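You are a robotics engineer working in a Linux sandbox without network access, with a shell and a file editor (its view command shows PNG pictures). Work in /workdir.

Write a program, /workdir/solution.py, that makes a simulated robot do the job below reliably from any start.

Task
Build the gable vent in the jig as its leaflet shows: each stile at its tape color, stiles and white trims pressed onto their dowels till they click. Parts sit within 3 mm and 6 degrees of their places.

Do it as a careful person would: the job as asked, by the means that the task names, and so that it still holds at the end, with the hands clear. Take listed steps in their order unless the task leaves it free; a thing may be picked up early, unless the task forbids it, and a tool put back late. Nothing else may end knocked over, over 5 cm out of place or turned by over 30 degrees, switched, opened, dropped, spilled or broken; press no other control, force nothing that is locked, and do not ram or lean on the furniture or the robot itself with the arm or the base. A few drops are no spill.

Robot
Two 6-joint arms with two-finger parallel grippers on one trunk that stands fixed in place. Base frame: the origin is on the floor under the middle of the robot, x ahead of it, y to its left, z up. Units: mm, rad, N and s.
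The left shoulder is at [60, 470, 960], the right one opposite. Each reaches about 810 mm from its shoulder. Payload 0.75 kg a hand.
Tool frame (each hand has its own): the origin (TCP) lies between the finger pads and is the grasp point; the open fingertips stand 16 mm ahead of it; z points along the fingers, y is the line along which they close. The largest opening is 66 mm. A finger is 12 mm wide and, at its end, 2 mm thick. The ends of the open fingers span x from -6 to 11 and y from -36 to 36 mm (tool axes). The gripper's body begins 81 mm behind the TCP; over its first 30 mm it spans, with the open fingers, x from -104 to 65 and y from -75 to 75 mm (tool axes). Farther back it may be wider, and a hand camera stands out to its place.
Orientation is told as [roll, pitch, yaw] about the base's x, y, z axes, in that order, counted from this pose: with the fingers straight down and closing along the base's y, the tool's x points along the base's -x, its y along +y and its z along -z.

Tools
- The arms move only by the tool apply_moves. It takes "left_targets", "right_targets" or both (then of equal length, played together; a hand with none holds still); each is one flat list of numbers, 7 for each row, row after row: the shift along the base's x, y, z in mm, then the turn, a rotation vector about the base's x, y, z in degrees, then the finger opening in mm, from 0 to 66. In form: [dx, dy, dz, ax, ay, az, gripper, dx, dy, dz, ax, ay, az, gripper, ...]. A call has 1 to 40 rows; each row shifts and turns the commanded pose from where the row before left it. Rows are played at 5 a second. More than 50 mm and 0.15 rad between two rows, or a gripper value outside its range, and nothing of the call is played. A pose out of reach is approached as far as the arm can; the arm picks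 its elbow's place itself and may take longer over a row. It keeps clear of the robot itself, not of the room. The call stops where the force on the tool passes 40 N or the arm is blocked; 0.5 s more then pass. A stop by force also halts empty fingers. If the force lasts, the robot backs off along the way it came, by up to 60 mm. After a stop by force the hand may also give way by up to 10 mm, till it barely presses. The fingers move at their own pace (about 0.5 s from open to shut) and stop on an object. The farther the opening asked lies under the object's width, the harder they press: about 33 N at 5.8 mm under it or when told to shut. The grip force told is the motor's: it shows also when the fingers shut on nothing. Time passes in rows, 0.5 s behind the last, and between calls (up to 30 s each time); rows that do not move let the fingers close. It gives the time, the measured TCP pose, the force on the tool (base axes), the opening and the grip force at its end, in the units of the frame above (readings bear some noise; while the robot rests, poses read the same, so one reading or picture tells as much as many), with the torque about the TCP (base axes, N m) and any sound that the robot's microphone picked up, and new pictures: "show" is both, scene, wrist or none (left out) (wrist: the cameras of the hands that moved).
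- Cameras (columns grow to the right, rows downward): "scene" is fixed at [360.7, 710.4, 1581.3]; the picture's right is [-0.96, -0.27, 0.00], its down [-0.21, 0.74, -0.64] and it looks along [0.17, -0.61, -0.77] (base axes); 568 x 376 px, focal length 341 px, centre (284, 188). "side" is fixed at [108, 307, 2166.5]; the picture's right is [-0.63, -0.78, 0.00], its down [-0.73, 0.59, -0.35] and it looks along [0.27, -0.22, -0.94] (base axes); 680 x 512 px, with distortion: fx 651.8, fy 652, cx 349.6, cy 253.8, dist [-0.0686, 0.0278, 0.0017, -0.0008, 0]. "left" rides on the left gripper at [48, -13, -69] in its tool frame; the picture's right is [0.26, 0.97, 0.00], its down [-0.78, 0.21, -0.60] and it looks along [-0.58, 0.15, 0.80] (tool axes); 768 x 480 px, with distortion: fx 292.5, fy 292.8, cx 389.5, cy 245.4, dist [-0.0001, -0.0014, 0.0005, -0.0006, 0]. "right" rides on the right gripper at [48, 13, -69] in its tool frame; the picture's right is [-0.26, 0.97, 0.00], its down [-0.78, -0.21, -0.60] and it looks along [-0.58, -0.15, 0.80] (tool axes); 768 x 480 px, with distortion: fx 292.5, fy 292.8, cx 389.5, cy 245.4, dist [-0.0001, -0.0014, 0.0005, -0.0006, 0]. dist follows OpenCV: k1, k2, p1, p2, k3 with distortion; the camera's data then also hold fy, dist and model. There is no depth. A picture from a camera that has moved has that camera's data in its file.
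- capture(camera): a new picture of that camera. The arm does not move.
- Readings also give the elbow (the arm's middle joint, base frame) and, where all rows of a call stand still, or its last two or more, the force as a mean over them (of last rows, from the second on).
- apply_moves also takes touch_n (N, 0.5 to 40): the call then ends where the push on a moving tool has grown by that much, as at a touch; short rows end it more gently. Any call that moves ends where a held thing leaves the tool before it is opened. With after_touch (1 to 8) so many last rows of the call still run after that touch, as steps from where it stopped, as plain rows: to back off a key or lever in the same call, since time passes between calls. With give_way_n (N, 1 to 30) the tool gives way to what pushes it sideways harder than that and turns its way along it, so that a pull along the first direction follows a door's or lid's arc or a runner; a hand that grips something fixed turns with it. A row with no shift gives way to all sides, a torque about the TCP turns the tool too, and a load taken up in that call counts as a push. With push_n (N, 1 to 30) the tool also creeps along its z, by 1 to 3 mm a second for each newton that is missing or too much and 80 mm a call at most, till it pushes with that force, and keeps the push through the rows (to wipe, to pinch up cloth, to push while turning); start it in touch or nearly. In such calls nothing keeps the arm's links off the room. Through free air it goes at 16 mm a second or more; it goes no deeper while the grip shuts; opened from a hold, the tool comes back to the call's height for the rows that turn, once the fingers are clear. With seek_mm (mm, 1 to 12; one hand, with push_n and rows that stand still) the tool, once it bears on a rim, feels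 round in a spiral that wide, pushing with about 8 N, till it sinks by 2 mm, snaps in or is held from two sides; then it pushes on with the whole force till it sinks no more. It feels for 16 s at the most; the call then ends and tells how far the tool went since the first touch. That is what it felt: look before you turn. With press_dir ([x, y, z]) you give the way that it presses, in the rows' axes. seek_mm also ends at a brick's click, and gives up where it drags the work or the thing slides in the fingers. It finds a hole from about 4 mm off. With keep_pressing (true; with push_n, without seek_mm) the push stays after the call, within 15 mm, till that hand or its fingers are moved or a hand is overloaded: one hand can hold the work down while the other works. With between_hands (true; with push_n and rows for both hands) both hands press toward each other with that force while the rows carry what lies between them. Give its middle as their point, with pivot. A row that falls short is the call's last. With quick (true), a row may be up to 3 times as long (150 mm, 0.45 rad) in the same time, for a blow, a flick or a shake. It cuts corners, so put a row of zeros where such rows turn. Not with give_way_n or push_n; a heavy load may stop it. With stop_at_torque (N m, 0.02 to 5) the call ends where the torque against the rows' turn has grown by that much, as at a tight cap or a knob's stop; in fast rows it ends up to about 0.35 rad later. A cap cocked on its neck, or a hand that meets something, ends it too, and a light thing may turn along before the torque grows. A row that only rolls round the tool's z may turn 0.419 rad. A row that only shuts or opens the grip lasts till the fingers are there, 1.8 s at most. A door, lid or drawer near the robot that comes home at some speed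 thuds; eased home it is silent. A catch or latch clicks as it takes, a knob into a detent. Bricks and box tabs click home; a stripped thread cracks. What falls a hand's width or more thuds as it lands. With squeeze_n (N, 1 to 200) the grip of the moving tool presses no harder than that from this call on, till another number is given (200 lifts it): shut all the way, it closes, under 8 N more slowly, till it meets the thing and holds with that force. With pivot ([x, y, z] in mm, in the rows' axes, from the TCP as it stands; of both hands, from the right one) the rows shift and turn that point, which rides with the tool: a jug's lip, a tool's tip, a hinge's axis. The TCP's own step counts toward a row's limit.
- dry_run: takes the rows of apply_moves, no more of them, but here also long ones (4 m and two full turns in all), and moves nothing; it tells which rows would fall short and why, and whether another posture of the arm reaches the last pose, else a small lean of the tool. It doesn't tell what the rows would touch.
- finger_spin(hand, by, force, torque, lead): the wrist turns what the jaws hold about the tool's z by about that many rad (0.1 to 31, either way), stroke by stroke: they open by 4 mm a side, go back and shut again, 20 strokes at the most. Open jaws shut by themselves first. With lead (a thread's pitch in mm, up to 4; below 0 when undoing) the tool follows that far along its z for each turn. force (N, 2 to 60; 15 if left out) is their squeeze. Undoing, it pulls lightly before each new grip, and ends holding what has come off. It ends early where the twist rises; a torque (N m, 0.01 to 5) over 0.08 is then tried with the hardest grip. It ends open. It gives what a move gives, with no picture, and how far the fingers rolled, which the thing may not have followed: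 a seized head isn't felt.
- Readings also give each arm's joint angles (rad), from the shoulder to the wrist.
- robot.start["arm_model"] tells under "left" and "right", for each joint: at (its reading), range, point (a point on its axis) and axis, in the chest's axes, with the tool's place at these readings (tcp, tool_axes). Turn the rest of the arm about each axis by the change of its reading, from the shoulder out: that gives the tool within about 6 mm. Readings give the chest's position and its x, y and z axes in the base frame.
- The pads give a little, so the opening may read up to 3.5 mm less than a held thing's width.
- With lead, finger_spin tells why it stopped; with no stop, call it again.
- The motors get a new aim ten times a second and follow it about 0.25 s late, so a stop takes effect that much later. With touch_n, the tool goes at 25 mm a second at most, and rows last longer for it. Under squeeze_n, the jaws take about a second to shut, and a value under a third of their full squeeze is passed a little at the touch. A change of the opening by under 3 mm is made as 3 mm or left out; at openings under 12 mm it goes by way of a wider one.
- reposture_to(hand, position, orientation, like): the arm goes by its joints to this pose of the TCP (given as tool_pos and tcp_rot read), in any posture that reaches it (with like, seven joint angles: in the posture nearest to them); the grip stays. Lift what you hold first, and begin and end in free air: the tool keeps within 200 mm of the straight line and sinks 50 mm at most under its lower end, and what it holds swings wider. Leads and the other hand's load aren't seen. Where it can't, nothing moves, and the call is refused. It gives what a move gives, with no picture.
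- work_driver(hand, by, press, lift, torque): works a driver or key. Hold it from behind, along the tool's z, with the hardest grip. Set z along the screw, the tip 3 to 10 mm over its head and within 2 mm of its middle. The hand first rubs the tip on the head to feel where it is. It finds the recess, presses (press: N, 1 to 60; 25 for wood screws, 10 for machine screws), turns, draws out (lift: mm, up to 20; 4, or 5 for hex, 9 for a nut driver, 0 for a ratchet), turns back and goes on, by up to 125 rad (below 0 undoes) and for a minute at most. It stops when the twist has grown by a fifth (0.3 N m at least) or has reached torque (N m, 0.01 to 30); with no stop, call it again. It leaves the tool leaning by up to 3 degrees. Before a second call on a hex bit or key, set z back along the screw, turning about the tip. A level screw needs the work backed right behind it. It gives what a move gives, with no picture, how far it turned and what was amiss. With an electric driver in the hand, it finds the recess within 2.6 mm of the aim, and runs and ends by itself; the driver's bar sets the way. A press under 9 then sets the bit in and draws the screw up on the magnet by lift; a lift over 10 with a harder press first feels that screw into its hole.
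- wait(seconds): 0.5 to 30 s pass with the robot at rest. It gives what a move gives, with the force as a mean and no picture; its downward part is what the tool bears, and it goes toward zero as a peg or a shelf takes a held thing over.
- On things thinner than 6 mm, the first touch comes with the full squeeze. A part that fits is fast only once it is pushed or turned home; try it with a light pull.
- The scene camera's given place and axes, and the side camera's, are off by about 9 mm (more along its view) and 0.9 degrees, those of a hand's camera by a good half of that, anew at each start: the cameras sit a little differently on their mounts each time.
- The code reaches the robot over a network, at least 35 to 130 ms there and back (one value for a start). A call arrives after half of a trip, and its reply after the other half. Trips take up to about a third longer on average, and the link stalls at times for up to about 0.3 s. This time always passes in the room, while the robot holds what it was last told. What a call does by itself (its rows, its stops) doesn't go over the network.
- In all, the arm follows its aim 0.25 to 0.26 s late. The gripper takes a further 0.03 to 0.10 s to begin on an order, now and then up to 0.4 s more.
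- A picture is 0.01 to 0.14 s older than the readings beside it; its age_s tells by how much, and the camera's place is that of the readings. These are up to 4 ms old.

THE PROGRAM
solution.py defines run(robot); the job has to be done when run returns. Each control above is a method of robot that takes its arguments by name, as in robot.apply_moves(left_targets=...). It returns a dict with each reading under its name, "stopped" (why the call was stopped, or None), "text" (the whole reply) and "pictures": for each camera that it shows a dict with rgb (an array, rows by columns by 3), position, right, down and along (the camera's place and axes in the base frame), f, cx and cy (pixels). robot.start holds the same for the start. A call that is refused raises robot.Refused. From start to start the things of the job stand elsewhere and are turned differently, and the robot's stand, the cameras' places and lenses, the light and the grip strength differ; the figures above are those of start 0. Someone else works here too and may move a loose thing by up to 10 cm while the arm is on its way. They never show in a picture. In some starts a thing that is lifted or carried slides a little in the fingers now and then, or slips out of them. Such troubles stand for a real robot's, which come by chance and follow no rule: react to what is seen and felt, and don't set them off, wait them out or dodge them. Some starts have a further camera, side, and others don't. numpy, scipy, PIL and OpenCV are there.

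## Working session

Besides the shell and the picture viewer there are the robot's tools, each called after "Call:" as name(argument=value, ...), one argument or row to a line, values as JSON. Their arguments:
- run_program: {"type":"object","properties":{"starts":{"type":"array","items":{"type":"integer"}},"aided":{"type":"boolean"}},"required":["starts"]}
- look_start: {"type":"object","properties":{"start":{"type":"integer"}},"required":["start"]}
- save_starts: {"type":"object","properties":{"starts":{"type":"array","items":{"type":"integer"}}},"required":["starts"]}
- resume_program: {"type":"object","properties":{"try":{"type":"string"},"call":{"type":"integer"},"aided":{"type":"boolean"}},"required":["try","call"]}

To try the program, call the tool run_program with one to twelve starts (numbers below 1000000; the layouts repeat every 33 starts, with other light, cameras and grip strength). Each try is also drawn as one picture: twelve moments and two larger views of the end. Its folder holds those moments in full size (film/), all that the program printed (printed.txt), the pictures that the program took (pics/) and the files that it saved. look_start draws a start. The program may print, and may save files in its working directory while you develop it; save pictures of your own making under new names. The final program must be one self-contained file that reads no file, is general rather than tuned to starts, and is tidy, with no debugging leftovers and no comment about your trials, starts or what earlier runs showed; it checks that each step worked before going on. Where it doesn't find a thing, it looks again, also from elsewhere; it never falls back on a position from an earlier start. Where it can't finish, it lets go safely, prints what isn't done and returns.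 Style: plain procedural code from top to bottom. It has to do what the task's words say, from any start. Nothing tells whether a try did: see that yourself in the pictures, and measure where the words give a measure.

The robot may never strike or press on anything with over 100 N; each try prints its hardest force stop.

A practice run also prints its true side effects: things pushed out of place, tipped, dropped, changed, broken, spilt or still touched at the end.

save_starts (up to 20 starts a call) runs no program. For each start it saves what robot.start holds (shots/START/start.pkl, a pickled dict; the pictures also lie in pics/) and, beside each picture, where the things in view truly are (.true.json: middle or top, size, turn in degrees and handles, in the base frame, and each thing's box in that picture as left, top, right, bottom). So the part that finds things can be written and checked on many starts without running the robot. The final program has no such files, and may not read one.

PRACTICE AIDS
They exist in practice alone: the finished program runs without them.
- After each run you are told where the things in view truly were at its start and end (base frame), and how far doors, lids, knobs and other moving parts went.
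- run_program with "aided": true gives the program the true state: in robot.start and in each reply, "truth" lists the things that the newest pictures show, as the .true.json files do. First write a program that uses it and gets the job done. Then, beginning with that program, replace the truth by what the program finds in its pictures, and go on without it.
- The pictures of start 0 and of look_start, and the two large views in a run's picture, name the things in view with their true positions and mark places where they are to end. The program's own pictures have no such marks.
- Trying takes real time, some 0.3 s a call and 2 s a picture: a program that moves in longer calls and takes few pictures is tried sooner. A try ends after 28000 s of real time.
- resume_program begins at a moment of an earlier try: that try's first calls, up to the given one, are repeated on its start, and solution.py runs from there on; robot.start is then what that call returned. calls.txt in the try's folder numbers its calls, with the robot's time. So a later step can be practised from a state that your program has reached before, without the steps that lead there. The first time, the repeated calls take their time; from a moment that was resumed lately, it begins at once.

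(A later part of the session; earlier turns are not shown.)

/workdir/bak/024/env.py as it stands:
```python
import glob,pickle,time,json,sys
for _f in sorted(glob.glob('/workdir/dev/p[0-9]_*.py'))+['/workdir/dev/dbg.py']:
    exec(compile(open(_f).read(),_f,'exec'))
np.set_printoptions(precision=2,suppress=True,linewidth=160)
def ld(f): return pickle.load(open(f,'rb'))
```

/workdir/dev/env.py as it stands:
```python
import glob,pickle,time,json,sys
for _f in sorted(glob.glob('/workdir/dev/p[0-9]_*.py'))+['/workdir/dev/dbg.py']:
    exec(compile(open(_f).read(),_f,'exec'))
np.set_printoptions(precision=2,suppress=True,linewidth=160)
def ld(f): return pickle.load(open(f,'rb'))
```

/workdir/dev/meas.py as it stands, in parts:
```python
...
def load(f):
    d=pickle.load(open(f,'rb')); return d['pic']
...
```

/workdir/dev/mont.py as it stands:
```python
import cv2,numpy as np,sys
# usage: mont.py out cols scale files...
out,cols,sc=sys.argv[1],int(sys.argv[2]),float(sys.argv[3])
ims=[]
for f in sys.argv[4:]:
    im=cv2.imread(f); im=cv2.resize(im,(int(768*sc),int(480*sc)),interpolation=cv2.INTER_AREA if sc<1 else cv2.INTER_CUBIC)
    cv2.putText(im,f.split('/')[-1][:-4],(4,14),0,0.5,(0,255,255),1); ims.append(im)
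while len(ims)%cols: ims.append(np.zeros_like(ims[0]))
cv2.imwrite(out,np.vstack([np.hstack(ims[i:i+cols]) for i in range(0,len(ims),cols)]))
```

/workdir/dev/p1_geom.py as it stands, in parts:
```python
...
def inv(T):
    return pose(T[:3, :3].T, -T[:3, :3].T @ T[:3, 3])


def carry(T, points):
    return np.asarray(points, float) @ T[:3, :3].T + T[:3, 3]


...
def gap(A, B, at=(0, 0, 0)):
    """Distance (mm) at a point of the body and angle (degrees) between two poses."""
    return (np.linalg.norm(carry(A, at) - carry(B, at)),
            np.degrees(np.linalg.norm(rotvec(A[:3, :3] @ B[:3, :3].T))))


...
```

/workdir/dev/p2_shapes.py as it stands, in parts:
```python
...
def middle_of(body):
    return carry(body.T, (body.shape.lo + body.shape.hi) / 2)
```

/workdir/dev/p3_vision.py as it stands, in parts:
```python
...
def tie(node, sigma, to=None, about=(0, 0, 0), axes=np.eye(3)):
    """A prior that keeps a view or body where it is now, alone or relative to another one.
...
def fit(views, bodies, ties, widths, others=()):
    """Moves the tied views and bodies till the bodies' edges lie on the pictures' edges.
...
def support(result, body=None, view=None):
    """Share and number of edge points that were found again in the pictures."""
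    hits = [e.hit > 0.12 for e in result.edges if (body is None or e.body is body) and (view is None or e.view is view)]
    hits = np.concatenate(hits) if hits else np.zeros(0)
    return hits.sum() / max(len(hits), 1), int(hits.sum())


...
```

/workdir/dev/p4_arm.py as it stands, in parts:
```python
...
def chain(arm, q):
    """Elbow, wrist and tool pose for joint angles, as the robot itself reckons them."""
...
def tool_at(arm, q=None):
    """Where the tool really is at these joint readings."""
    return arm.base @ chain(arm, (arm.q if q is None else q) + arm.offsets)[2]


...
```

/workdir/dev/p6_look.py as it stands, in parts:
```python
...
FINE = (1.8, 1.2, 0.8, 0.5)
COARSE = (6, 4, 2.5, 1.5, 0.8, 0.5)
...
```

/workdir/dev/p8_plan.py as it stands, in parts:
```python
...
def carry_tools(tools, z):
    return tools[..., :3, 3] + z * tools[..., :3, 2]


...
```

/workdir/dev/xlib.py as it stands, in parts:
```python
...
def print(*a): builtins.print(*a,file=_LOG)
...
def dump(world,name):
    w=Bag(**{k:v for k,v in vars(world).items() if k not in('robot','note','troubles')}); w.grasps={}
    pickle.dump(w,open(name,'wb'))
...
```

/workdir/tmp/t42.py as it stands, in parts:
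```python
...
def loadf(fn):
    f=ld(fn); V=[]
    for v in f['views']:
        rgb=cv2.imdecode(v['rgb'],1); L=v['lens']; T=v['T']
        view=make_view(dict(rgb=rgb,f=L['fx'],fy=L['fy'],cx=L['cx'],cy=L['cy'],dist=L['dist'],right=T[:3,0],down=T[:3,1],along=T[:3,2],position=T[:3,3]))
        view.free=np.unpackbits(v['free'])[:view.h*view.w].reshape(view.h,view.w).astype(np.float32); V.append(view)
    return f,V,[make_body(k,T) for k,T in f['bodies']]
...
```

```bash
cd /workdir && python3 dev/mont.py tmp/m.jpg 2 1.0 runs/036_start327/v25[3-4]_*.jpg; cat > tmp/t81.py <<'E'
exec(open('/workdir/dev/env.py').read())
w=ld('runs/036_start322/world.pkl')
arm=w.arms[0]
k=[i for i,l in enumerate(w.log) if l[-1] and 'limit' in l[-1]][0]
for i,(side,start,goal,q,cmd,way,force,stopped) in list(enumerate(w.log))[k-3:k+3]:
    arm=w.arms[side=='right']
    print(i,side,'start',carry_tools(tool_at(arm,start),16).round(1),'goal',carry_tools(tool_at(arm,goal),16).round(1),'end',carry_tools(tool_at(arm,q),16).round(1),'q',start.round(2),q.round(2),force)
print(tool_at(w.arms[0],w.log[k][2]))
E
python3 tmp/t81.py | tr -s ' '; grep -n "def fit_from" -A42 dev/p6_look.py
```

```text
350 left start [668. 78.4 823.6] goal [667.3 78.2 821.5] end [668.1 79.1 821.9] q [-0.56 0.99 0.94 -0.16 0.41 2.03] [-0.56 1. 0.93 -0.15 0.42 2.01] [-4.9 3. 0.4]
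351 left start [668.1 79.1 821.9] goal [667.3 78.2 821.5] end [666.5 77.5 822.3] q [-0.56 1. 0.93 -0.15 0.42 2.01] [-0.56 1. 0.93 -0.16 0.43 2.02] [-4.7 2.9 0.9]
352 left start [666.5 77.5 822.3] goal [667.3 78.2 821.5] end [666.7 77.8 821. ] q [-0.56 1. 0.93 -0.16 0.43 2.02] [-0.56 1. 0.93 -0.15 0.43 2.02] [-2. 1.5 0.4]
353 left start [682.9 70.9 812.6] goal [667.3 78.2 846.5] end [680.6 70.8 817.3] q [-0.56 1.07 0.86 -0.17 0.35 2.04] [-0.56 1.05 0.88 -0.17 0.36 2.04] [0.9 0. 0.7]
354 left start [680.6 70.8 817.3] goal [680.6 70.8 867.3] end [685.8 66.5 878.5] q [-0.56 1.05 0.88 -0.17 0.36 2.04] [-0.56 0.98 0.82 -0.15 0.46 2.01] [ 0.3 0.8 -1.6]
355 left start [686.4 67.1 879. ] goal [624.4 152.8 912.2] end [625.2 153.1 905.2] q [-0.56 0.98 0.83 -0.14 0.45 2. ] [-0.34 0.72 1.19 -0.82 0.81 0.99] [ 4.7 -2.6 -0.4]
[[ 0.68 0.45 0.59 657.92]
 [ 0.73 -0.51 -0.45 85.37]
 [ 0.1 0.73 -0.67 857.3 ]
 [ 0. 0. 0. 1. ]]
155:def fit_from(world, part, starts, views, prior, anchors=(), enough=0.75):
156-    """Fits a part from several first guesses and keeps the best. Gives the share of its edges found.
157-
158-    With anchors, the views are corrected by what they show of those, and a guess is also judged by which of
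159-    their edges it hides; without, the first view is taken as it is."""
160-    told, best = [v.T for v in views], None
161-    dump_fit(world, part, starts, views, prior, anchors)  #dev
162-    others = solids(world, [part, *anchors])
163-    for start, widths in [(starts[0], FINE)] + [(start, COARSE) for start in starts]:
164-        part.T = start
165-        for view, T in zip(views, told):
166-            view.T = T
167-        ties = [tie(part, **prior)] + [view_tie(v) for v in views[not anchors:]]
168-        result = fit(views, [part, *anchors], ties, widths, others)
169-        share, count = support(result, part)
170-        buried = any(overlap(part, anchor) > 10 for anchor in anchors)
171-        merit = share * min(1, count / 60) - result.strain / 400 - 0.03 * (start is not starts[0]) - 0.5 * buried
172-        rank = merit + sum(((e.hit > 0.12) - 0.55).sum() for e in result.edges if e.body is not part) / 300
173-        if best is None or rank > best.rank:
174-            best = Bag(rank=rank, merit=merit, T=part.T, views=[v.T for v in views])
175-            kept = result, share, count, result.strain  #dev
176-        if best.merit > enough:
177-            break
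178-    part.T = best.T
179-    for view, T in zip(views, best.views):
180-        view.T = T
181-    for view in views:  #dev
182-        world.note("fit", view, kept[0], part.kind, view.arm.side, *support(kept[0], part, view), *kept[1:])  #dev
183-    return best.merit
184-
185-
186-def fresh_edges(view, known, material, blur=1.3):
187-    """The edge field of a view where it shows the material, less the edges that known things account for."""
188-    field = edge_field(view.feature, 0.03)
189-    drawn = np.zeros_like(field)
190-    for body in known:
191-        e = visible_edges(view, body, known, 2.0)
192-        if len(e.at):
193-            draw_edges(e)
194-            for (x, y), (nx, ny) in zip(e.pixel, e.normal):
195-                cv2.circle(drawn, (int(round(x)), int(round(y))), 3, (nx * nx - ny * ny, 2 * nx * ny), -1)
196-    near = cv2.dilate(view.stuff[material], np.ones((5, 5))) * view.free / 255
197-    fresh = field * (near * (1 - ramp((unit(field) * drawn).sum(2), 0.85, 0.96)))[..., None]
```

View /workdir/tmp/m.jpg

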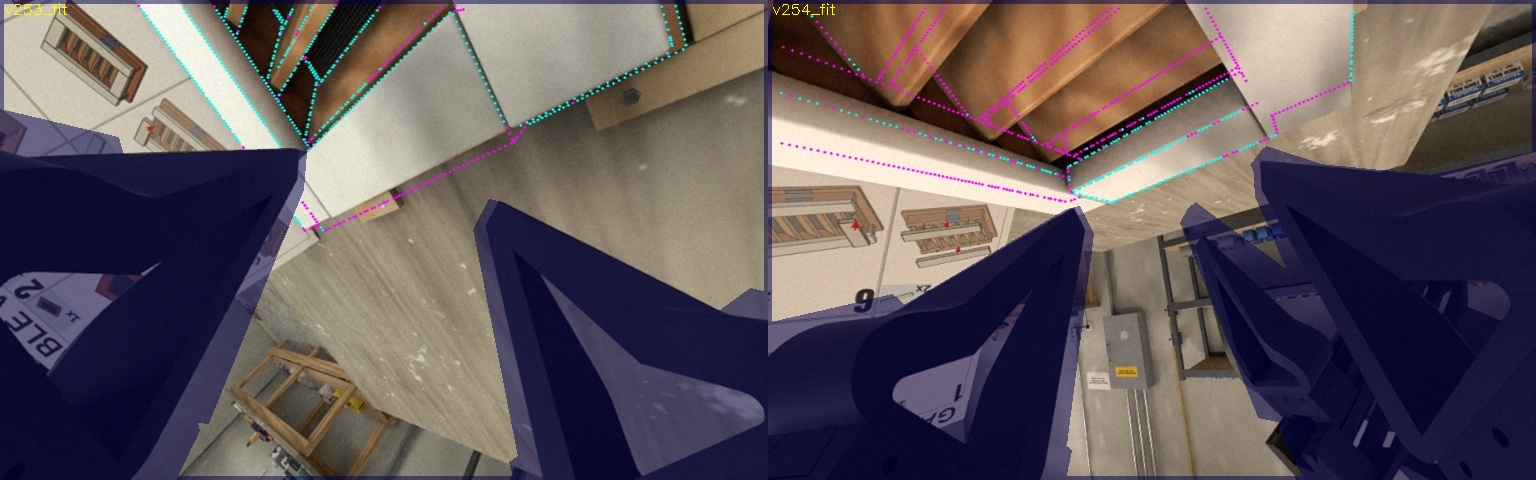

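```bash
cd /workdir && sed -n 1,154p dev/p6_look.py; sed -n 200,282p dev/p6_look.py; grep -n "FINE\s*=\|COARSE\s*=" dev/p*.py; grep -n "def load_fit\|def unpack\|def load_view" -A10 dev/dbg.py | head -50
```

```text
# ---------------------------------------------------------------- looking with the hands' cameras

def blank_out(view, points):
    """Marks what a convex thing with these corners covers as unusable in the view."""
    local = carry(inv(view.T), points)
    near, far = local[local[:, 2] < 8], local[local[:, 2] >= 8]
    if len(far):
        t = (far[:, None, 2:] - 8) / (far[:, None, 2:] - near[None, :, 2:])
        local = np.vstack([far, (far[:, None] + t * (near[None] - far[:, None])).reshape(-1, 3)])
        pixels = local[:, :2] / local[:, 2:] * (view.fx, view.fy) + (view.cx, view.cy)
        cv2.fillConvexPoly(view.free, cv2.convexHull(np.clip(pixels, -9000, 9000).astype(np.int32)), 0.0)


def mask_arms(world, view):
    view.free[:] = 1
    view.free[:4] = view.free[-4:] = view.free[:, :4] = view.free[:, -4:] = 0
    tool = view.T @ inv(view.arm.mount)
    for side in (-1, 1):
        blank_out(view, carry(tool, finger_corners(view.opening, side, -50.0, 1.5)))
        blank_out(view, carry(tool, box(-30, 30, side * (view.opening / 2 + 2), side * (view.opening / 2 + 42), -85, -48)))
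    other = other_arm(world, view.arm)
    for side in (-1, 1):
        blank_out(view, carry(tool_at(other), finger_corners(other.opening, side, grow=2.0)))
    for ball in arm_balls(other, other.q, BODY_BALLS):
        blank_out(view, ball[:3] + 1.1 * ball[3] * BALL_CORNERS)


BALL_CORNERS = unit([(x, y, z) for x in (-1, 0, 1) for y in (-1, 0, 1) for z in (-1, 0, 1) if x or y or z])


def take_view(world, arm):
    view = make_view(world.robot.capture(camera=arm.side)["pictures"][arm.side])
    view.arm, view.q, view.opening, view.T = arm, arm.q, arm.opening, tool_at(arm) @ arm.mount
    mask_arms(world, view)
    return view


def camera_towards(arm, eyes, target, rolls, above=20.0):
    """Tool poses with the camera at the eyes, seeing the target so many degrees above the picture's middle."""
    along = unit(target - eyes)
    down = unit(EX - along * along[..., :1])
    T = np.zeros(eyes.shape[:-1] + (4, 4))
    T[..., :3, :3] = np.stack([np.cross(down, along), down, along], -1) @ turns(2, np.radians(rolls))
    T[..., :3, 3], T[..., 3, 3] = eyes, 1
    return T @ spin(EX, -above) @ inv(arm.mount)


def imagined_view(world, arm, q):
    view = Bag(**arm.lens, arm=arm, opening=arm.grip, T=tool_at(arm, q) @ arm.mount)
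    view.free = np.ones((view.h, view.w), np.float32)
    mask_arms(world, view)
    return view


def insight(world, view, body, centre):
    """How much a view would tell about a body's pose, as an information matrix."""
    e = visible_edges(view, body, [b for b in world.fixtures + world.parts if b.solid], 8.0)
    if len(e.at) < 4:
        return np.zeros((6, 6))
    draw_edges(e)
    rates = edge_rates(e, centre)
    return rates.T @ (rates * (e.weight * np.where(e.outline, 0.25, 0.08))[:, None])


def doubt_left(information, body):
    """The rms error (mm) at the ends of a body that this information leaves."""
    spread = np.linalg.inv(information + np.diag([0.1] * 3 + [800.0] * 3))
    reach = cross_matrix(0.6 * body.shape.hi[0] * body.T[:3, 0])
    return np.sqrt(np.trace(spread[:3, :3] + reach @ spread[3:, 3:] @ reach.T + 200 * spread[3:, 3:]))


def view_points(world, arm, target, distances, tilts=(5, 75), count=900):
    """Joint readings with room round the arm from which its camera sees the target."""
    tilt, bearing = np.radians(world.dice.uniform(*tilts, count)), world.dice.uniform(0, 2 * np.pi, count)
    eyes = target + world.dice.uniform(*distances, (count, 1)) * np.column_stack(
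        [np.sin(tilt) * np.cos(bearing), np.sin(tilt) * np.sin(bearing), np.cos(tilt)])
    q = joints_for(arm, camera_towards(arm, eyes, target, world.dice.uniform(-180, 180, count)))
    q = q[(leeway(q) > 0.04) & (np.abs(q[:, 3]) < 1.9) & (q[:, 4] > 0.35)]
    return q[clearance(world, arm, q) > 28] if len(q) else q


def view_from_first(world, arm, goals):
    """Takes a picture at the first of these joint readings to which there is a free way."""
    for corner in next(filter(None, (route(world, arm, goal) for goal in goals)), []):
        swing(world, arm, corner)
    return take_view(world, arm)


def go_and_look(world, arm, body, earlier=(), against=None, distances=(130, 300)):
    """Takes a picture from where it tells most about a body's pose, beyond what earlier views tell."""
    centre = middle_of(body)
    known = sum((insight(world, v, body, centre) for v in earlier), np.zeros((6, 6)))
    stay = [arm.q] if arm.opening > WIDE_OPEN - 5 else []
    options = []
    for q in stay + list(view_points(world, arm, centre, distances)[:40]):
        view = imagined_view(world, arm, q)
        information = insight(world, view, body, centre)
        if against is not None:
            anchor = sum(insight(world, view, b, centre) for b in against) + np.diag([0.4] * 3 + [2e4] * 3)
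            information = information - information @ np.linalg.solve(information + anchor, information)
        repeated = any(gap(view.T, v.T)[0] < 60 for v in earlier)
        options.append((doubt_left(known + information, body) * (1 + 0.03 * np.abs(q - arm.q).max() + repeated), q))
    return view_from_first(world, arm, [q for _, q in sorted(options, key=lambda option: option[0])[:6]])


def finger_shape():
    shape = build_shape([(finger_corners(WIDE_OPEN, side, -12.0), DARK) for side in (-1, 1)])
    keep = np.r_[np.flatnonzero(shape.at[:, 2] > -11.9), np.repeat(np.flatnonzero(shape.at[:, 2] > 15.9), 3)]
    for field in ("at", "along", "n1", "n2", "stuff", "bevel"):
        setattr(shape, field, getattr(shape, field)[keep])
    return shape


def measure_fingers(arm, views):
    """Finds the open fingertips in the hand's own pictures, which ties the camera to the tool."""
    views = [Bag(**{**vars(v), "T": np.eye(4), "free": np.ones_like(v.free)}) for v in views]
    best = None
    for depth in (-7, 0, 7):
        fingers = Bag(shape=finger_shape(), T=inv(arm.mount))
        prior = tie(fingers, (5, 0.5))
        fingers.T = shift(0, 0, depth) @ fingers.T
        result = fit(views, [fingers], [prior], (14, 10, 6, 3, 1.5, 1))
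        if support(result)[0] > 0.6 and (best is None or result.total > best):
            best, arm.fingers_seen = result.total, inv(fingers.T)


def sight_frame(world, view, doubt=(10, 5)):
    """Measures a view's pose against the frame. Gives whether that worked."""
    start = view.T
    widths = (12, 8, 5, 3, 1.5, 1, 0.6, 0.6)
    result = fit([view], [world.frame], [tie(view, doubt, about=(0, 0, 85))], widths, solids(world, [world.frame]))
    share, count = support(result)
    world.note("sight", view, result, share, count, result.strain)  #dev
    if share < 0.55 or count < 120 or result.strain > 40:
        view.T = start
        return False
    note_sight(world, view, result)
    return True


FINE = (1.8, 1.2, 0.8, 0.5)
COARSE = (6, 4, 2.5, 1.5, 0.8, 0.5)


def view_tie(view):
    return tie(view, (1.4, 0.3), about=(0, 0, 85))


def built(world, but=None):
    return [world.frame] + [p for p in world.parts if p.placed and p is not but]



def edge_match(view, points, directions):
    """How much of a fresh edge the view shows at each point, running in that direction."""
    pixels, depth = project(view, view.T, points)
    t = unit(project(view, view.T, points + directions)[0] - pixels)
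    found = sample(view.fresh, pixels)
    return (found[..., 0] * (t[..., 1] ** 2 - t[..., 0] ** 2) - 2 * found[..., 1] * t[..., 0] * t[..., 1]) * (depth > 40)


def outline_match(views, shape, poses):
    """How well the fresh edges of the views agree with the outline of a part at each of these poses."""
    outline = plain_shape(*(shape.hi - shape.lo), shape.material)
    at, along, n1, n2 = (a[::len(a) // 60] for a in (outline.at, outline.along, outline.n1, outline.n2))
    turn = np.swapaxes(poses[:, :3, :3], 1, 2)
    points, score = at @ turn + poses[:, None, :3, 3], 0.0
    for view in views:
        facing = [((n @ turn) * (view.T[:3, 3] - points)).sum(2) > 0 for n in (n1, n2)]
        score += (edge_match(view, points, along @ turn) * (1.0 * (facing[0] | facing[1]) - 0.4 * (facing[0] & facing[1]))).mean(1)
    return score * (points[..., 2].min(1) > TABLE_Z - 5)


def likely_slips(world, arm, views):
    """The poses, of all that the held part could have slid or turned to between the pads, that best match the views."""
    part, tool = arm.held, tool_at(arm) @ shift(0, 0, 8)
    hold, grip = shift(0, 0, -8) @ arm.hold, carry(inv(arm.hold), (0, 0, 10))
    usual = np.array([14, 14, 0.4, 0.5 * (arm.width < 7)])
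    slips = usual * world.dice.standard_t(3, (5000, 4))
    farthest = np.inf if part.way_out is None else 15.0
    for view in views:
        view.sharp = fresh_edges(view, solids(world), part.shape.material)
    for blur, keep in ((6.0, 150), (3.0, 40), (1.0, 3)):
        poses, turned = np.tile(np.eye(4), (2, len(slips), 1, 1))
        poses[:, :3, :3], poses[:, ::2, 3][:, :2] = turns(1, slips[:, 2]), slips[:, :2]
        turned[:, :3, :3] = turns(2, slips[:, 3])
        poses = tool @ poses @ hold @ shift(grip) @ turned @ shift(-grip)
        pads = placed_balls(np.linalg.inv(poses) @ tool, np.array([(0, 0, z, 0) for z in (7, 0, -8)], float))[..., :3]
        held = ((pads > part.shape.lo - 4) & (pads < part.shape.hi + 4 + DOWEL_H * (arm.width < 7))).all(2).any(1)
        held &= (np.abs(slips[:, 2]) < 1.5) & (np.hypot(slips[:, 0], slips[:, 1]) < farthest)
        for view in views:
            view.fresh = cv2.GaussianBlur(view.sharp, (0, 0), blur)
        order = np.argsort(-outline_match(views, part.shape, poses) * held)
        apart = np.abs((slips[order[:400], None] - slips[order[:400]]) * (1, 1, 60, 60)).max(2) > (8 if keep < 9 else 2)
        best = order[[k for k in range(len(apart)) if apart[k, :k].all()][:keep]]
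        slips = np.repeat(slips[best], 20, 0) + blur / 30 * usual * (1, 1, 0.6, 0.6) * world.dice.normal(size=(20 * len(best), 4))
    return list(poses[best])


def likely_slide(world, part, views):
    """The part's pose, shifted along its length to where the views show the largest share of its edges."""
    others = solids(world, [part])

    def share(T):
        found = np.concatenate([edges_found(view, make_body(part.kind, T), others)[0] for view in views])
        return found.sum() / (len(found) + 20)

    return max((part.T @ shift(x, 0, 0) for x in np.arange(-0.9 * part.shape.hi[0], 0.9 * part.shape.hi[0], 4)), key=share)


def fit_held(world, arm, views, anchors):
    part, grasp = arm.held, inv(arm.hold)
    skew = 1.5 if arm.opening > 7 else 4.0
    prior = dict(sigma=(4, 2, 4, skew, 5, skew), about=grasp[:3, 3], axes=grasp[:3, :3])
    starts = [tool_at(arm) @ arm.hold] + likely_slips(world, arm, views)
    print("      slip guess", err6(starts[1], starts[0]))  #dev
    merit = fit_from(world, part, starts, views, prior, anchors, 0.72 if sum(gap(*starts[:2])) < 8 else 0.93)
    if merit < 0.6 and part.way_out is None:
        merit = fit_from(world, part, [part.T, likely_slide(world, part, views)], views, prior, anchors, 0.93)
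    return merit


def see_held(world, arm, views, anchors=()):
    """Measures how the part sits in the hand. Over the anchors, a doubtful result is checked from another side."""
    part, tool = arm.held, tool_at(arm)
    merit = fit_held(world, arm, views, anchors)
    if anchors and merit < (0.8 if gap(part.T, tool @ arm.hold)[0] > 12 else 0.52):
        part.T = tool @ arm.hold
        print("      doubt", merit)  #dev
        merit = fit_held(world, arm, views + [go_and_look(world, other_arm(world, arm), part, views, anchors, (185, 320))], anchors)
    if merit < 0.42:
        part.T, arm.unseen = tool @ arm.hold, arm.unseen + 1
        raise Setback("the %s is not seen in the hand" % part.kind)
    print("      hold change", err6(part.T, tool @ arm.hold))  #dev
    arm.hold, arm.unseen = inv(tool) @ part.T, 0
dev/p6_look.py:143:FINE = (1.8, 1.2, 0.8, 0.5)
dev/p6_look.py:144:COARSE = (6, 4, 2.5, 1.5, 0.8, 0.5)
49:def load_view(f):
50-    d=ld(f) if isinstance(f,str) else dict(f,rgb=cv2.imdecode(f['rgb'],1),free=np.unpackbits(f['free']).reshape(f['lens']['h'],-1)); L=d['lens']; T=d['T']
51-    v=make_view(dict(rgb=d['rgb'],position=T[:3,3],right=T[:3,0],down=T[:3,1],along=T[:3,2],f=L['fx'],fy=L['fy'],cx=L['cx'],cy=L['cy'],dist=L['dist']))
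52-    v.free=d['free'].astype(np.float32); v.side=d['side']; v.q=d['q']; v.opening=d['opening']; return v
53-def err6(A,B): D=inv(B)@A; return np.r_[D[:3,3],np.degrees(rotvec(D))].round(2)
54-def load_world(f):
55-    import __main__
56-    w=pickle.load(open(f,'rb')); w.grasps={}; w.note=lambda *a:None; w.robot=Bag(n=0); return w
57-def gtxt(G,g):
58-    T=G.T[g]; tip=carry(T,(0,0,8)); return f"w{G.width[g]:.0f}x{tip[0]:.0f}a{np.degrees(np.arctan2(T[0,2],-T[2,2])):.0f}"
59-def err6(A,B): D=inv(B)@A; return np.r_[D[:3,3],np.degrees(rotvec(D))].round(1)
```

```bash
cd /workdir && cat tmp/t72.py | head -30; grep -n "def fit(" -A62 dev/p3_vision.py; grep -n "def support" -A8 dev/p3_vision.py; grep -n "def note_sight" -A40 dev/p4_arm.py dev/p6_look.py dev/p7_find.py | cut -d- -f3- | head -60; grep -n "note_sight\|sight_frame" dev/p*.py
```

```text
__name__='x'
exec(open('/workdir/tmp/t42.py').read())
out=[]
def run1(fn):
    f=ld(fn); p=f['prior']
    if 'about' not in p or 'trim' not in f['bodies'][0][0] or not f['anchors']: return
    f,V,B=loadf(fn); [setattr(v,"arm",Bag(side="")) for v in V]
    part=B[0]; G=pose(p['axes'],p['about']); tool=f['starts'][0]@G
    anchors=B[1:1+f['anchors']]; others=B[1+f['anchors']:]
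    told=[v.T for v in V]; rows=[]
    S=f['starts']
    for k,(start,widths) in enumerate([(S[0],FINE)]+[(s,COARSE) for s in S[:4]+[S[0]@shift(x,0,0) for x in (-30,30)]]):
        part.T=start
        for v,T in zip(V,told): v.T=T
        r=fit(V,[part,*anchors],[tie(part,**p)]+[view_tie(v) for v in V],widths,others)
        E=[e for e in r.edges if e.body is part]
        if not E: continue
        cat=lambda g:np.concatenate([g(e) for e in E])
        A=[e for e in r.edges if e.body is not part]
        rows.append(dict(T=part.T,strain=r.strain,hit=cat(lambda e:e.hit),end=cat(lambda e:np.abs(e.along[:,0])<.5),outline=cat(lambda e:e.outline),w=cat(lambda e:e.weight),
             ah=sum((e.hit>0.12).sum() for e in A),an=sum(len(e.hit) for e in A)))
    out.append((fn,part.kind,S[0],rows))
for fn in sorted(glob.glob('/workdir/runs/03[12]_*/f*.pkl'))[int(sys.argv[1])::2]: run1(fn)
pickle.dump(out,open(f'/workdir/tmp/t72_{sys.argv[1]}.pkl','wb'))
177:def fit(views, bodies, ties, widths, others=()):
178-    """Moves the tied views and bodies till the bodies' edges lie on the pictures' edges.
179-
180-    The widths (mm) tell how far from an edge its match is sought, stage by stage."""
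181-    nodes = list({id(t.node): t.node for t in ties}.values())
182-    slot = {id(n): slice(6 * i, 6 * i + 6) for i, n in enumerate(nodes)}
183-    centre = np.mean([b.T[:3, 3] for b in bodies], 0)
184-    edges, H, strain = [], np.eye(6 * len(nodes)), 0.0
185-    for stage, width in enumerate(widths):
186-        if stage % 2 == 0:
187-            edges = [visible_edges(v, b, list(bodies) + list(others), 4.0 if width < 3 else 7.0)
188-                     for v in views for b in bodies if id(v) in slot or id(b) in slot]
189-            edges = [e for e in edges if len(e.at)]
190-        for e in edges:
191-            search_edges(e, width)
192-        for _ in range(4):
193-            H, g, strain = np.zeros((6 * len(nodes),) * 2), np.zeros(6 * len(nodes)), 0.0
194-            for e in edges:
195-                miss, weight = matched(e, width)
196-                rates = edge_rates(e, centre)
197-                J = np.zeros((len(rates), len(g)))
198-                for node, sign in ((e.body, 1), (e.view, -1)):
199-                    if id(node) in slot:
200-                        J[:, slot[id(node)]] = sign * rates
201-                weight = weight * e.weight / (2.1 * in_pixels(e, width)) ** 2
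202-                H += J.T @ (J * weight[:, None])
203-                g += J.T @ (weight * miss)
204-            for t in ties:
205-                want = t.T if t.to is None else t.to.T @ t.T
206-                at, axes = carry(t.node.T, t.about), (want[:3, :3] @ t.axes).T
207-                miss = np.r_[axes @ (carry(want, t.about) - at), axes @ rotvec(want @ inv(t.node.T))] / t.sigma
208-                rate = np.block([[axes, -axes @ cross_matrix(at - centre)], [np.zeros((3, 3)), axes]])
209-                J = np.zeros((6, len(g)))
210-                for node, sign in ((t.node, 1), (t.to, -1)):
211-                    if id(node) in slot:
212-                        J[:, slot[id(node)]] = sign * rate / t.sigma[:, None]
213-                H += J.T @ J
214-                g += J.T @ miss
215-                strain += miss @ miss
216-            step = np.linalg.solve(H, g)
217-            for n in nodes:
218-                n.T = nudged(n.T, step[slot[id(n)]], centre)
219-    result = Bag(edges=edges, strain=strain, spread=np.linalg.inv(H), slot=slot, centre=centre, total=0.0)
220-    for e in edges:
221-        e.hit = matched(e, 0.7)[1]
222-        result.total += (e.hit * e.weight).sum()
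223-    return result
224-
225-
226-def support(result, body=None, view=None):
227-    """Share and number of edge points that were found again in the pictures."""
228-    hits = [e.hit > 0.12 for e in result.edges if (body is None or e.body is body) and (view is None or e.view is view)]
229-    hits = np.concatenate(hits) if hits else np.zeros(0)
230-    return hits.sum() / max(len(hits), 1), int(hits.sum())
231-
232-
233-def edges_found(view, body, others):
234-    """Whether the view shows each edge point that it should show of a body, and the points' stuff."""
235-    e = visible_edges(view, body, [body] + others, 2.0)
236-    if not len(e.at):
237-        return np.zeros(1, bool), np.full(1, WOOD)
238-    search_edges(e, 1.0)
239-    return matched(e, 1.0)[1] > 0.12, e.stuff
226:def support(result, body=None, view=None):
227-    """Share and number of edge points that were found again in the pictures."""
228-    hits = [e.hit > 0.12 for e in result.edges if (body is None or e.body is body) and (view is None or e.view is view)]
229-    hits = np.concatenate(hits) if hits else np.zeros(0)
230-    return hits.sum() / max(len(hits), 1), int(hits.sum())
231-
232-
233-def edges_found(view, body, others):
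234-    """Whether the view shows each edge point that it should show of a body, and the points' stuff."""
dev/p4_arm.py:107:def note_sight(world, view, result):
    """Keeps a camera pose that was measured against the frame, for the calibration of its arm."""
    spread = result.spread[result.slot[id(view)], result.slot[id(view)]]
    lever = np.eye(6)
    lever[:3, 3:] = cross_matrix(carry(view.T, (0, 0, 85)) - result.centre)
    spread = spread + lever @ np.diag([0.5] * 3 + [np.radians(0.12)] * 3) ** 2 @ lever.T
    to_frame = inv(world.frame.T)
    view.arm.sights.append(Bag(q=view.q, T=to_frame @ view.T, centre=carry(to_frame, result.centre),
                               weight=np.linalg.cholesky(np.linalg.inv(spread)).T))


def sight_misses(arm, frame_pose):
    cameras = tool_at(arm, np.array([s.q for s in arm.sights]).reshape(-1, 6)) @ arm.mount
    misses = [s.weight @ pose_miss(T, frame_pose @ s.T, carry(frame_pose, s.centre)) for s, T in zip(arm.sights, cameras)]
    if arm.fingers_seen is not None:
        miss = pose_miss(inv(arm.mount), inv(arm.fingers_seen), carry(inv(arm.mount), (0, 0, FINGER_TIP)))
        misses.append(miss / np.r_[0.5, 0.5, 1.5, np.radians([0.8, 0.8, 0.5])])
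    return np.concatenate([m / (1 + m @ m / 40) ** 0.25 for m in misses] + [arm.errors])


def calibrate(world, arms, move_frame=False):
    """Fits the arms' errors (and at first the frame's place) to all that their cameras have measured."""
    start = world.frame.T

    def misses(x):
        if move_frame:
            world.frame.T = shift(10 * x[-3], 10 * x[-2], 0) @ start @ spin(EZ, x[-1])
        for i, arm in enumerate(arms):
            set_errors(arm, x[18 * i:18 * i + 18].copy())
        return np.concatenate([sight_misses(arm, world.frame.T) for arm in arms] + [0.01 * x[-3:]])

    x = np.concatenate([arm.errors for arm in arms] + [np.zeros(3)])
    misses(least_squares(misses, x, max_nfev=6).x)
dev/p4_arm.py:107:def note_sight(world, view, result):
dev/p6_look.py:129:def sight_frame(world, view, doubt=(10, 5)):
dev/p6_look.py:139:    note_sight(world, view, result)
dev/p7_find.py:352:        if len(views) < 2 or not sight_frame(world, view, (5, 2.5)):
dev/p7_find.py:358:            if not sight_frame(world, view, (5, 2.5)):
```

```bash
cd /workdir && cat tmp/t42.py | head -12; cat > tmp/t82.py <<'E'
__name__='x'
exec(open('/workdir/tmp/t42.py').read())
out=[]
def run1(fn):
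    f=ld(fn)
    if not f['anchors']: return
    f,V,B=loadf(fn); [setattr(v,"arm",Bag(side="")) for v in V]
    part=B[0]; anchors=B[1:1+f['anchors']]; others=B[1+f['anchors']:]
    part.T=f['starts'][0]
    for v in V:
        told=v.T; row=[]
        for widths,t in ((FINE,(1.4,.3)),(COARSE,(1.4,.3)),((12,8,5,3,1.5,0.8,0.5),(4,1.0))):
            v.T=told
            r=fit([v],anchors,[tie(v,t,about=(0,0,85))],widths,others+[part])
            c=middle_of(part)
            row.append((*support(r),r.strain,np.linalg.norm(carry(v.T@inv(told),c)-c),gap(v.T,told)[1]))
        out.append((fn[14:],part.kind,'about' in f['prior'],v.side,v.q,np.array(row)))
for fn in sorted(glob.glob('/workdir/runs/03[46]_*/f*.pkl'))[int(sys.argv[1])::2]: run1(fn)
pickle.dump(out,open(f'/workdir/tmp/t82_{sys.argv[1]}.pkl','wb'))
E
export OMP_NUM_THREADS=1 OPENBLAS_NUM_THREADS=1; time (python3 tmp/t82.py 0 & python3 tmp/t82.py 1; wait)
cat > tmp/t83.py <<'E'
import pickle,numpy as np
np.set_printoptions(precision=2,suppress=True,linewidth=200)
o=sum((pickle.load(open(f'/workdir/tmp/t82_{k}.pkl','rb')) for k in (0,1)),[])
R=np.array([x[-1] for x in o]); print(len(o))
for k in range(3): print('share pct',np.percentile(R[:,k,0],[0.2,1,5,25,50]),'shift',np.percentile(R[:,k,3],[50,90,99,100]),'turn',np.percentile(R[:,k,4],[50,90,99,100]))
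for x in sorted(o,key=lambda x:x[-1][0,0]-x[-1][2,0])[:16]: print(*x[:4],x[4],x[-1][:,0],x[-1][2,1:])
print()
for x in sorted(o,key=lambda x:x[-1][2,0]-x[-1][0,0])[:6]: print(*x[:4],x[4],x[-1][:,0],x[-1][2,1:])
E
python3 tmp/t83.py | tr -s ' '
```

```text
exec(open('/workdir/dev/env.py').read())
def loadf(fn):
    f=ld(fn); V=[]
    for v in f['views']:
        rgb=cv2.imdecode(v['rgb'],1); L=v['lens']; T=v['T']
        view=make_view(dict(rgb=rgb,f=L['fx'],fy=L['fy'],cx=L['cx'],cy=L['cy'],dist=L['dist'],right=T[:3,0],down=T[:3,1],along=T[:3,2],position=T[:3,3]))
        view.free=np.unpackbits(v['free'])[:view.h*view.w].reshape(view.h,view.w).astype(np.float32); V.append(view)
    return f,V,[make_body(k,T) for k,T in f['bodies']]
def hole_darkness(views, part, z):
    x = 80.0 if part.kind == "long trim" else 35.0
    ring = np.array([(np.cos(a), np.sin(a), 0) for a in np.arange(12) * np.pi / 6])
    spots = np.array([(s * x + dx, dy, z) for s in (-1, 1) for dx in (-3, 0, 3) for dy in (-2, 0, 2)])Traceback (most recent call last):
  File "/workdir/tmp/t82.py", line 18, in <module>
    for fn in sorted(glob.glob('/workdir/runs/03[46]_*/f*.pkl'))[int(sys.argv[1])::2]: run1(fn)
                                                                                       ~~~~^^^^
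  File "/workdir/tmp/t82.py", line 17, in run1
    out.append((fn[14:],part.kind,'about' in f['prior'],v.side,v.q,np.array(row)))
                                                        ^^^^^^
AttributeError: 'types.SimpleNamespace' object has no attribute 'side'
Traceback (most recent call last):
  File "/workdir/tmp/t82.py", line 18, in <module>
    for fn in sorted(glob.glob('/workdir/runs/03[46]_*/f*.pkl'))[int(sys.argv[1])::2]: run1(fn)
                                                                                       ~~~~^^^^
  File "/workdir/tmp/t82.py", line 17, in run1
    out.append((fn[14:],part.kind,'about' in f['prior'],v.side,v.q,np.array(row)))
                                                        ^^^^^^
AttributeError: 'types.SimpleNamespace' object has no attribute 'side'

real	0m0.834s
user	0m1.419s
sys	0m0.152s
Traceback (most recent call last):
  File "/workdir/tmp/t83.py", line 3, in <module>
    o=sum((pickle.load(open(f'/workdir/tmp/t82_{k}.pkl','rb')) for k in (0,1)),[])
  File "/workdir/tmp/t83.py", line 3, in <genexpr>
    o=sum((pickle.load(open(f'/workdir/tmp/t82_{k}.pkl','rb')) for k in (0,1)),[])
                       ~~~~^^^^^^^^^^^^^^^^^^^^^^^^^^^^^^^^^^
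FileNotFoundError: [Errno 2] No such file or directory: '/workdir/tmp/t82_0.pkl'
```

```bash
cd /workdir && sed -i 's/    for v in V:$/    for v,d in zip(V,f["views"]):/; s/v.side,v.q,/d["side"],d["q"],/' tmp/t82.py; export OMP_NUM_THREADS=1 OPENBLAS_NUM_THREADS=1; time (python3 tmp/t82.py 0 & python3 tmp/t82.py 1; wait); python3 tmp/t83.py | tr -s ' '
```

```text
1776
share pct [0. 0. 0.65 0.74 0.79] shift [1.64 2.79 3.95 8.22] turn [0.24 0.48 0.75 2.15]
share pct [0. 0. 0.65 0.74 0.79] shift [1.65 2.8 4.04 9.47] turn [0.24 0.48 0.76 2.15]
share pct [0. 0. 0.66 0.75 0.8 ] shift [ 1.9 3.34 5.43 26.16] turn [0.41 0.91 2.15 5.84]
036_start327/f253.pkl short trim False right [ 0.79 1.11 0.5 0.36 0.74 -0.59] [0.11 0.12 0.84] [455. 12.53 15.33 1.81]
036_start327/f260.pkl short trim True right [ 0.58 0.94 1.09 1.54 0.76 -0.1 ] [0.16 0.26 0.76] [569. 43.53 26.16 5.84]
036_start327/f258.pkl short trim True right [ 0.61 0.82 1.38 1.86 0.69 -0.23] [0.33 0.34 0.83] [746. 28.81 22.04 4.86]
036_start327/f264.pkl short trim True left [-0.67 0.72 1.4 0.71 0.51 2.01] [0.23 0.32 0.73] [485. 24.63 14.68 3.36]
036_start327/f258.pkl short trim True left [-0.7 0.72 1.38 0.79 0.63 1.96] [0.33 0.32 0.76] [470. 29.72 16.49 3.64]
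036_start327/f262.pkl short trim True left [-0.68 0.72 1.39 0.69 0.55 2.02] [0.38 0.4 0.79] [505. 20.23 13.28 3.04]
036_start327/f264.pkl short trim True right [ 0.58 0.94 1.09 1.54 0.76 -0.1 ] [0.47 0.49 0.85] [549. 16.15 14.97 3.55]
036_start322/f199.pkl long trim True left [-0.51 1.03 0.69 -0.1 0.94 1.27] [0.65 0.64 0.94] [117. 2.33 2.38 1.32]
034_start245/f149.pkl slat True left [-0.91 0.94 1.08 -0.51 0.5 2.65] [0.57 0.57 0.85] [215. 5.16 4.78 1.87]
036_start327/f262.pkl short trim True right [ 0.58 0.94 1.09 1.54 0.76 -0.1 ] [0.55 0.57 0.81] [550. 13.18 13.6 3.16]
036_start322/f213.pkl long trim False right [ 0.74 0.89 0.87 0.06 0.63 -0.09] [0.6 0.67 0.83] [417. 6.65 8.03 2.2 ]
036_start322/f209.pkl long trim False right [ 0.9 1.03 0.85 -0.99 0.51 -1.83] [0.56 0.73 0.8 ] [701. 8.39 9.7 2.61]
036_start327/f260.pkl short trim True left [-0.69 0.71 1.37 0.72 0.62 2.02] [0.22 0.25 0.43] [275. 19.36 15.37 2.19]
034_start245/f263.pkl short trim True right [ 1.12 1.05 0.85 -0.8 0.97 -1.68] [0.71 0.72 0.9 ] [253. 6.72 5.06 2.21]
034_start221/f123.pkl blue stile True left [-0.96 0.66 1.39 -0.1 0.93 -2.45] [0.69 0.82 0.85] [115. 0.52 1.88 0.57]
034_start260/f085.pkl blue stile True left [-0.72 0.78 1.27 -0.51 0.83 -1.98] [0.7 0.69 0.86] [156. 1.07 4.07 0.15]

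034_start221/f127.pkl blue stile True left [-0.95 0.71 1.4 -0.15 0.9 -2.39] [1. 1. 0.] [0. 0. 0. 0.]
036_start315/f151.pkl slat True left [-0.71 0.79 1.22 -0.63 0.54 2.78] [0.78 0.78 0.55] [269. 3.74 5.01 1.39]
036_start315/f093.pkl blue stile True left [-0.79 0.94 1.07 -0.5 0.8 -2.11] [0.8 0.8 0.64] [21. 0.15 1.3 0.21]
034_start225/f075.pkl green stile True left [-0.5 1.02 0.77 -0.26 1.06 1.21] [0.95 0.95 0.83] [53. 1.71 5.2 0.2 ]
034_start221/f141.pkl end board False left [-0.63 0.74 1.54 -1.43 0.77 -2.37] [0.8 0.61 0.68] [443. 1.93 5.09 0.48]
034_start240/f303.pkl short trim True right [ 0.66 0.81 1.2 -0.41 0.76 0.96] [0.92 0.93 0.82] [174. 0.38 0.57 0.6 ]
real	5m0.128s
user	9m38.163s
sys	0m8.022s
```

```bash
cd /workdir && sed -n 822,834p runs/036_start327/calls.txt | tr '\n' ';'; grep -c capture runs/036_start327/calls.txt; head -831 runs/036_start327/calls.txt | grep -c capture; ls runs/036_start327/pics | tail -50 | tr '\n' ' '; sed -n 1,106p dev/p4_arm.py | grep -n "def make_arm" -A45
```

```text
822 1466.7 s apply_moves;823 1468.5 s apply_moves;824 1471.6 s apply_moves;825 1473.7 s apply_moves;826 1475.5 s apply_moves;827 1477.3 s reposture_to;828 1478.9 s apply_moves;829 1478.9 s capture;830 1484.9 s apply_moves;831 1485.9 s apply_moves;832 1486.0 s capture;833 1487.0 s capture;834 1487.8 s reposture_to;213
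196
856_right.json 856_right.png 862_left.json 862_left.png 863_right.json 863_right.png 866_left.json 866_left.png 867_right.json 867_right.png 869_left.json 869_left.png 870_right.json 870_right.png 886_left.json 886_left.png 889_right.json 889_right.png 890_scene.json 890_scene.png 895_left.json 895_left.png 898_left.json 898_left.png 910_left.json 910_left.png 912_right.json 912_right.png 925_scene.json 925_scene.png 931_left.json 931_left.png 934_right.json 934_right.png 947_left.json 947_left.png 948_right.json 948_right.png 955_left.json 955_left.png 956_right.json 956_right.png 958_left.json 958_left.png 959_right.json 959_right.png 965_left.json 965_left.png 968_right.json 968_right.png 79:def make_arm(side, start):
80-    arm = Bag(side=side, shoulder=np.array([60.0, 470.0 if side == "left" else -470.0, 960.0]),
81-              base=np.eye(4), offsets=np.zeros(6), errors=np.zeros(18), sights=[], fingers_seen=None,
82-              sag=np.zeros(6), way=np.zeros(6), grip=WIDE_OPEN, held=None, hold=None, width=0.0, claims=[],
83-              unsure=True, unseen=0, misses=0)
84-    take_readings(arm, start)
85-    view = make_view(start["pictures"][side])
86-    arm.lens = {k: getattr(view, k) for k in ("fx", "fy", "cx", "cy", "w", "h", "dist", "widest")}
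87-    arm.told_mount = inv(arm.read) @ view.told
88-    arm.mount = arm.told_mount.copy()
89-    return arm
90-
91-
92-def set_errors(arm, errors):
93-    """Errors of the stand (6), the joints' zeros (6) and the camera's mount (6), each in units of its usual size."""
94-    size = np.r_[7, 7, 7, np.radians([0.5, 0.5, 0.5, 1, 1, 1, 3, 3, 4]), 4, 4, 8, np.radians([0.6, 0.6, 0.6])]
95-    x = errors * size
96-    arm.errors = errors
97-    arm.base = nudged(np.eye(4), x[:6], arm.shoulder)
98-    arm.offsets = x[6:12]
99-    arm.mount = arm.told_mount @ nudged(np.eye(4), x[12:], np.zeros(3))
100-
101-
102-def pose_miss(A, B, centre):
103-    D = A @ inv(B)
104-    return np.r_[carry(D, centre) - centre, cv2.Rodrigues(D[:3, :3])[0].ravel()]
105-
106-
```

```bash
cd /workdir && cat > tmp/t84.py <<'E'
exec(open('/workdir/dev/env.py').read())
import os
D=[]
for d in sorted(glob.glob('runs/036_*')):
    w=ld(d+'/world.pkl')
    J={s:[(f,json.load(open(f))) for f in sorted(glob.glob(d+f'/pics/*_{s}.json'))] for s in('left','right')}
    for fn in sorted(glob.glob(d+'/f*.pkl')):
        for v in ld(fn)['views']:
            arm=w.arms[v['side']=='right']; T=chain(arm,v['q'])[2]@arm.told_mount
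            e=[(np.linalg.norm(np.array(j['position'])-T[:3,3])+100*np.linalg.norm(np.array(j['along'])-T[:3,2]),f,j.get('age_s')) for f,j in J[v['side']] if 'position' in j]
            D.append((*min(e),fn))
            if fn.endswith('327/f253.pkl'): print(D[-1])
print(np.percentile([x[0] for x in D],[50,90,99,100]))
w=ld('runs/036_start327/world.pkl'); q0=ld('runs/036_start327/f253.pkl')['views'][1]['q']
k=[i for i,l in enumerate(w.log) if np.allclose(l[3],q0)][0]
for (side,start,goal,q,cmd,way,force,stopped) in w.log[k-2:k+2]:
    arm=w.arms[side=='right']
    print(side,'start',carry_tools(tool_at(arm,start),16).round(1),'goal',carry_tools(tool_at(arm,goal),16).round(1),'end',carry_tools(tool_at(arm,q),16).round(1),'q',start.round(2),q.round(2),((cmd-q)*1000).round(),force)
E
python3 tmp/t84.py | tr -s ' '
```

```text
(np.float64(0.5989982819259587), 'runs/036_start327/pics/886_left.json', 0.046, 'runs/036_start327/f253.pkl')
(np.float64(1.7259266116889087), 'runs/036_start327/pics/889_right.json', 0.033, 'runs/036_start327/f253.pkl')
[0.59 0.92 1.49 2.14]
left start [572.1 150.1 834.1] goal [543.9 165.4 853.1] end [543.8 165.8 847.7] q [-0.53 0.86 0.94 -0.07 1.13 -1.02] [-0.59 0.52 1.64 0.19 0.39 -1.33] [ -6. -37. 4. 18. -13. -22.] [ 4.1 -1.7 0.1]
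right start [550.3 58.4 956. ] goal [523.9 46.4 912.1] end [525.5 42.9 911.2] q [0.71 0.99 0.48 0.5 0.95 2.04] [ 0.76 0.79 0.99 0.44 0.62 -0.71] [ 9. -45. 26. 14. -39. -14.] [ 4.3 3.5 -1.1]
right start [525.5 42.9 911.2] goal [545.6 91.7 863.4] end [545.1 92.4 871.1] q [ 0.76 0.79 0.99 0.44 0.62 -0.71] [ 0.79 1.11 0.5 0.36 0.74 -0.59] [ 7. -27. 31. 7. -50. -2.] [-4.7 -4.2 -0.5]
right start [544.7 92.7 866.2] goal [ 336.9 -401.4 1040.8] end [ 338.7 -399.8 1043.2] q [ 0.79 1.13 0.49 0.36 0.75 -0.59] [ 0.26 -0.25 1.84 -0. 1.5 0.01] [-10. -21. 0. 1. 2. -3.] [2.4 1. 0.6]
```

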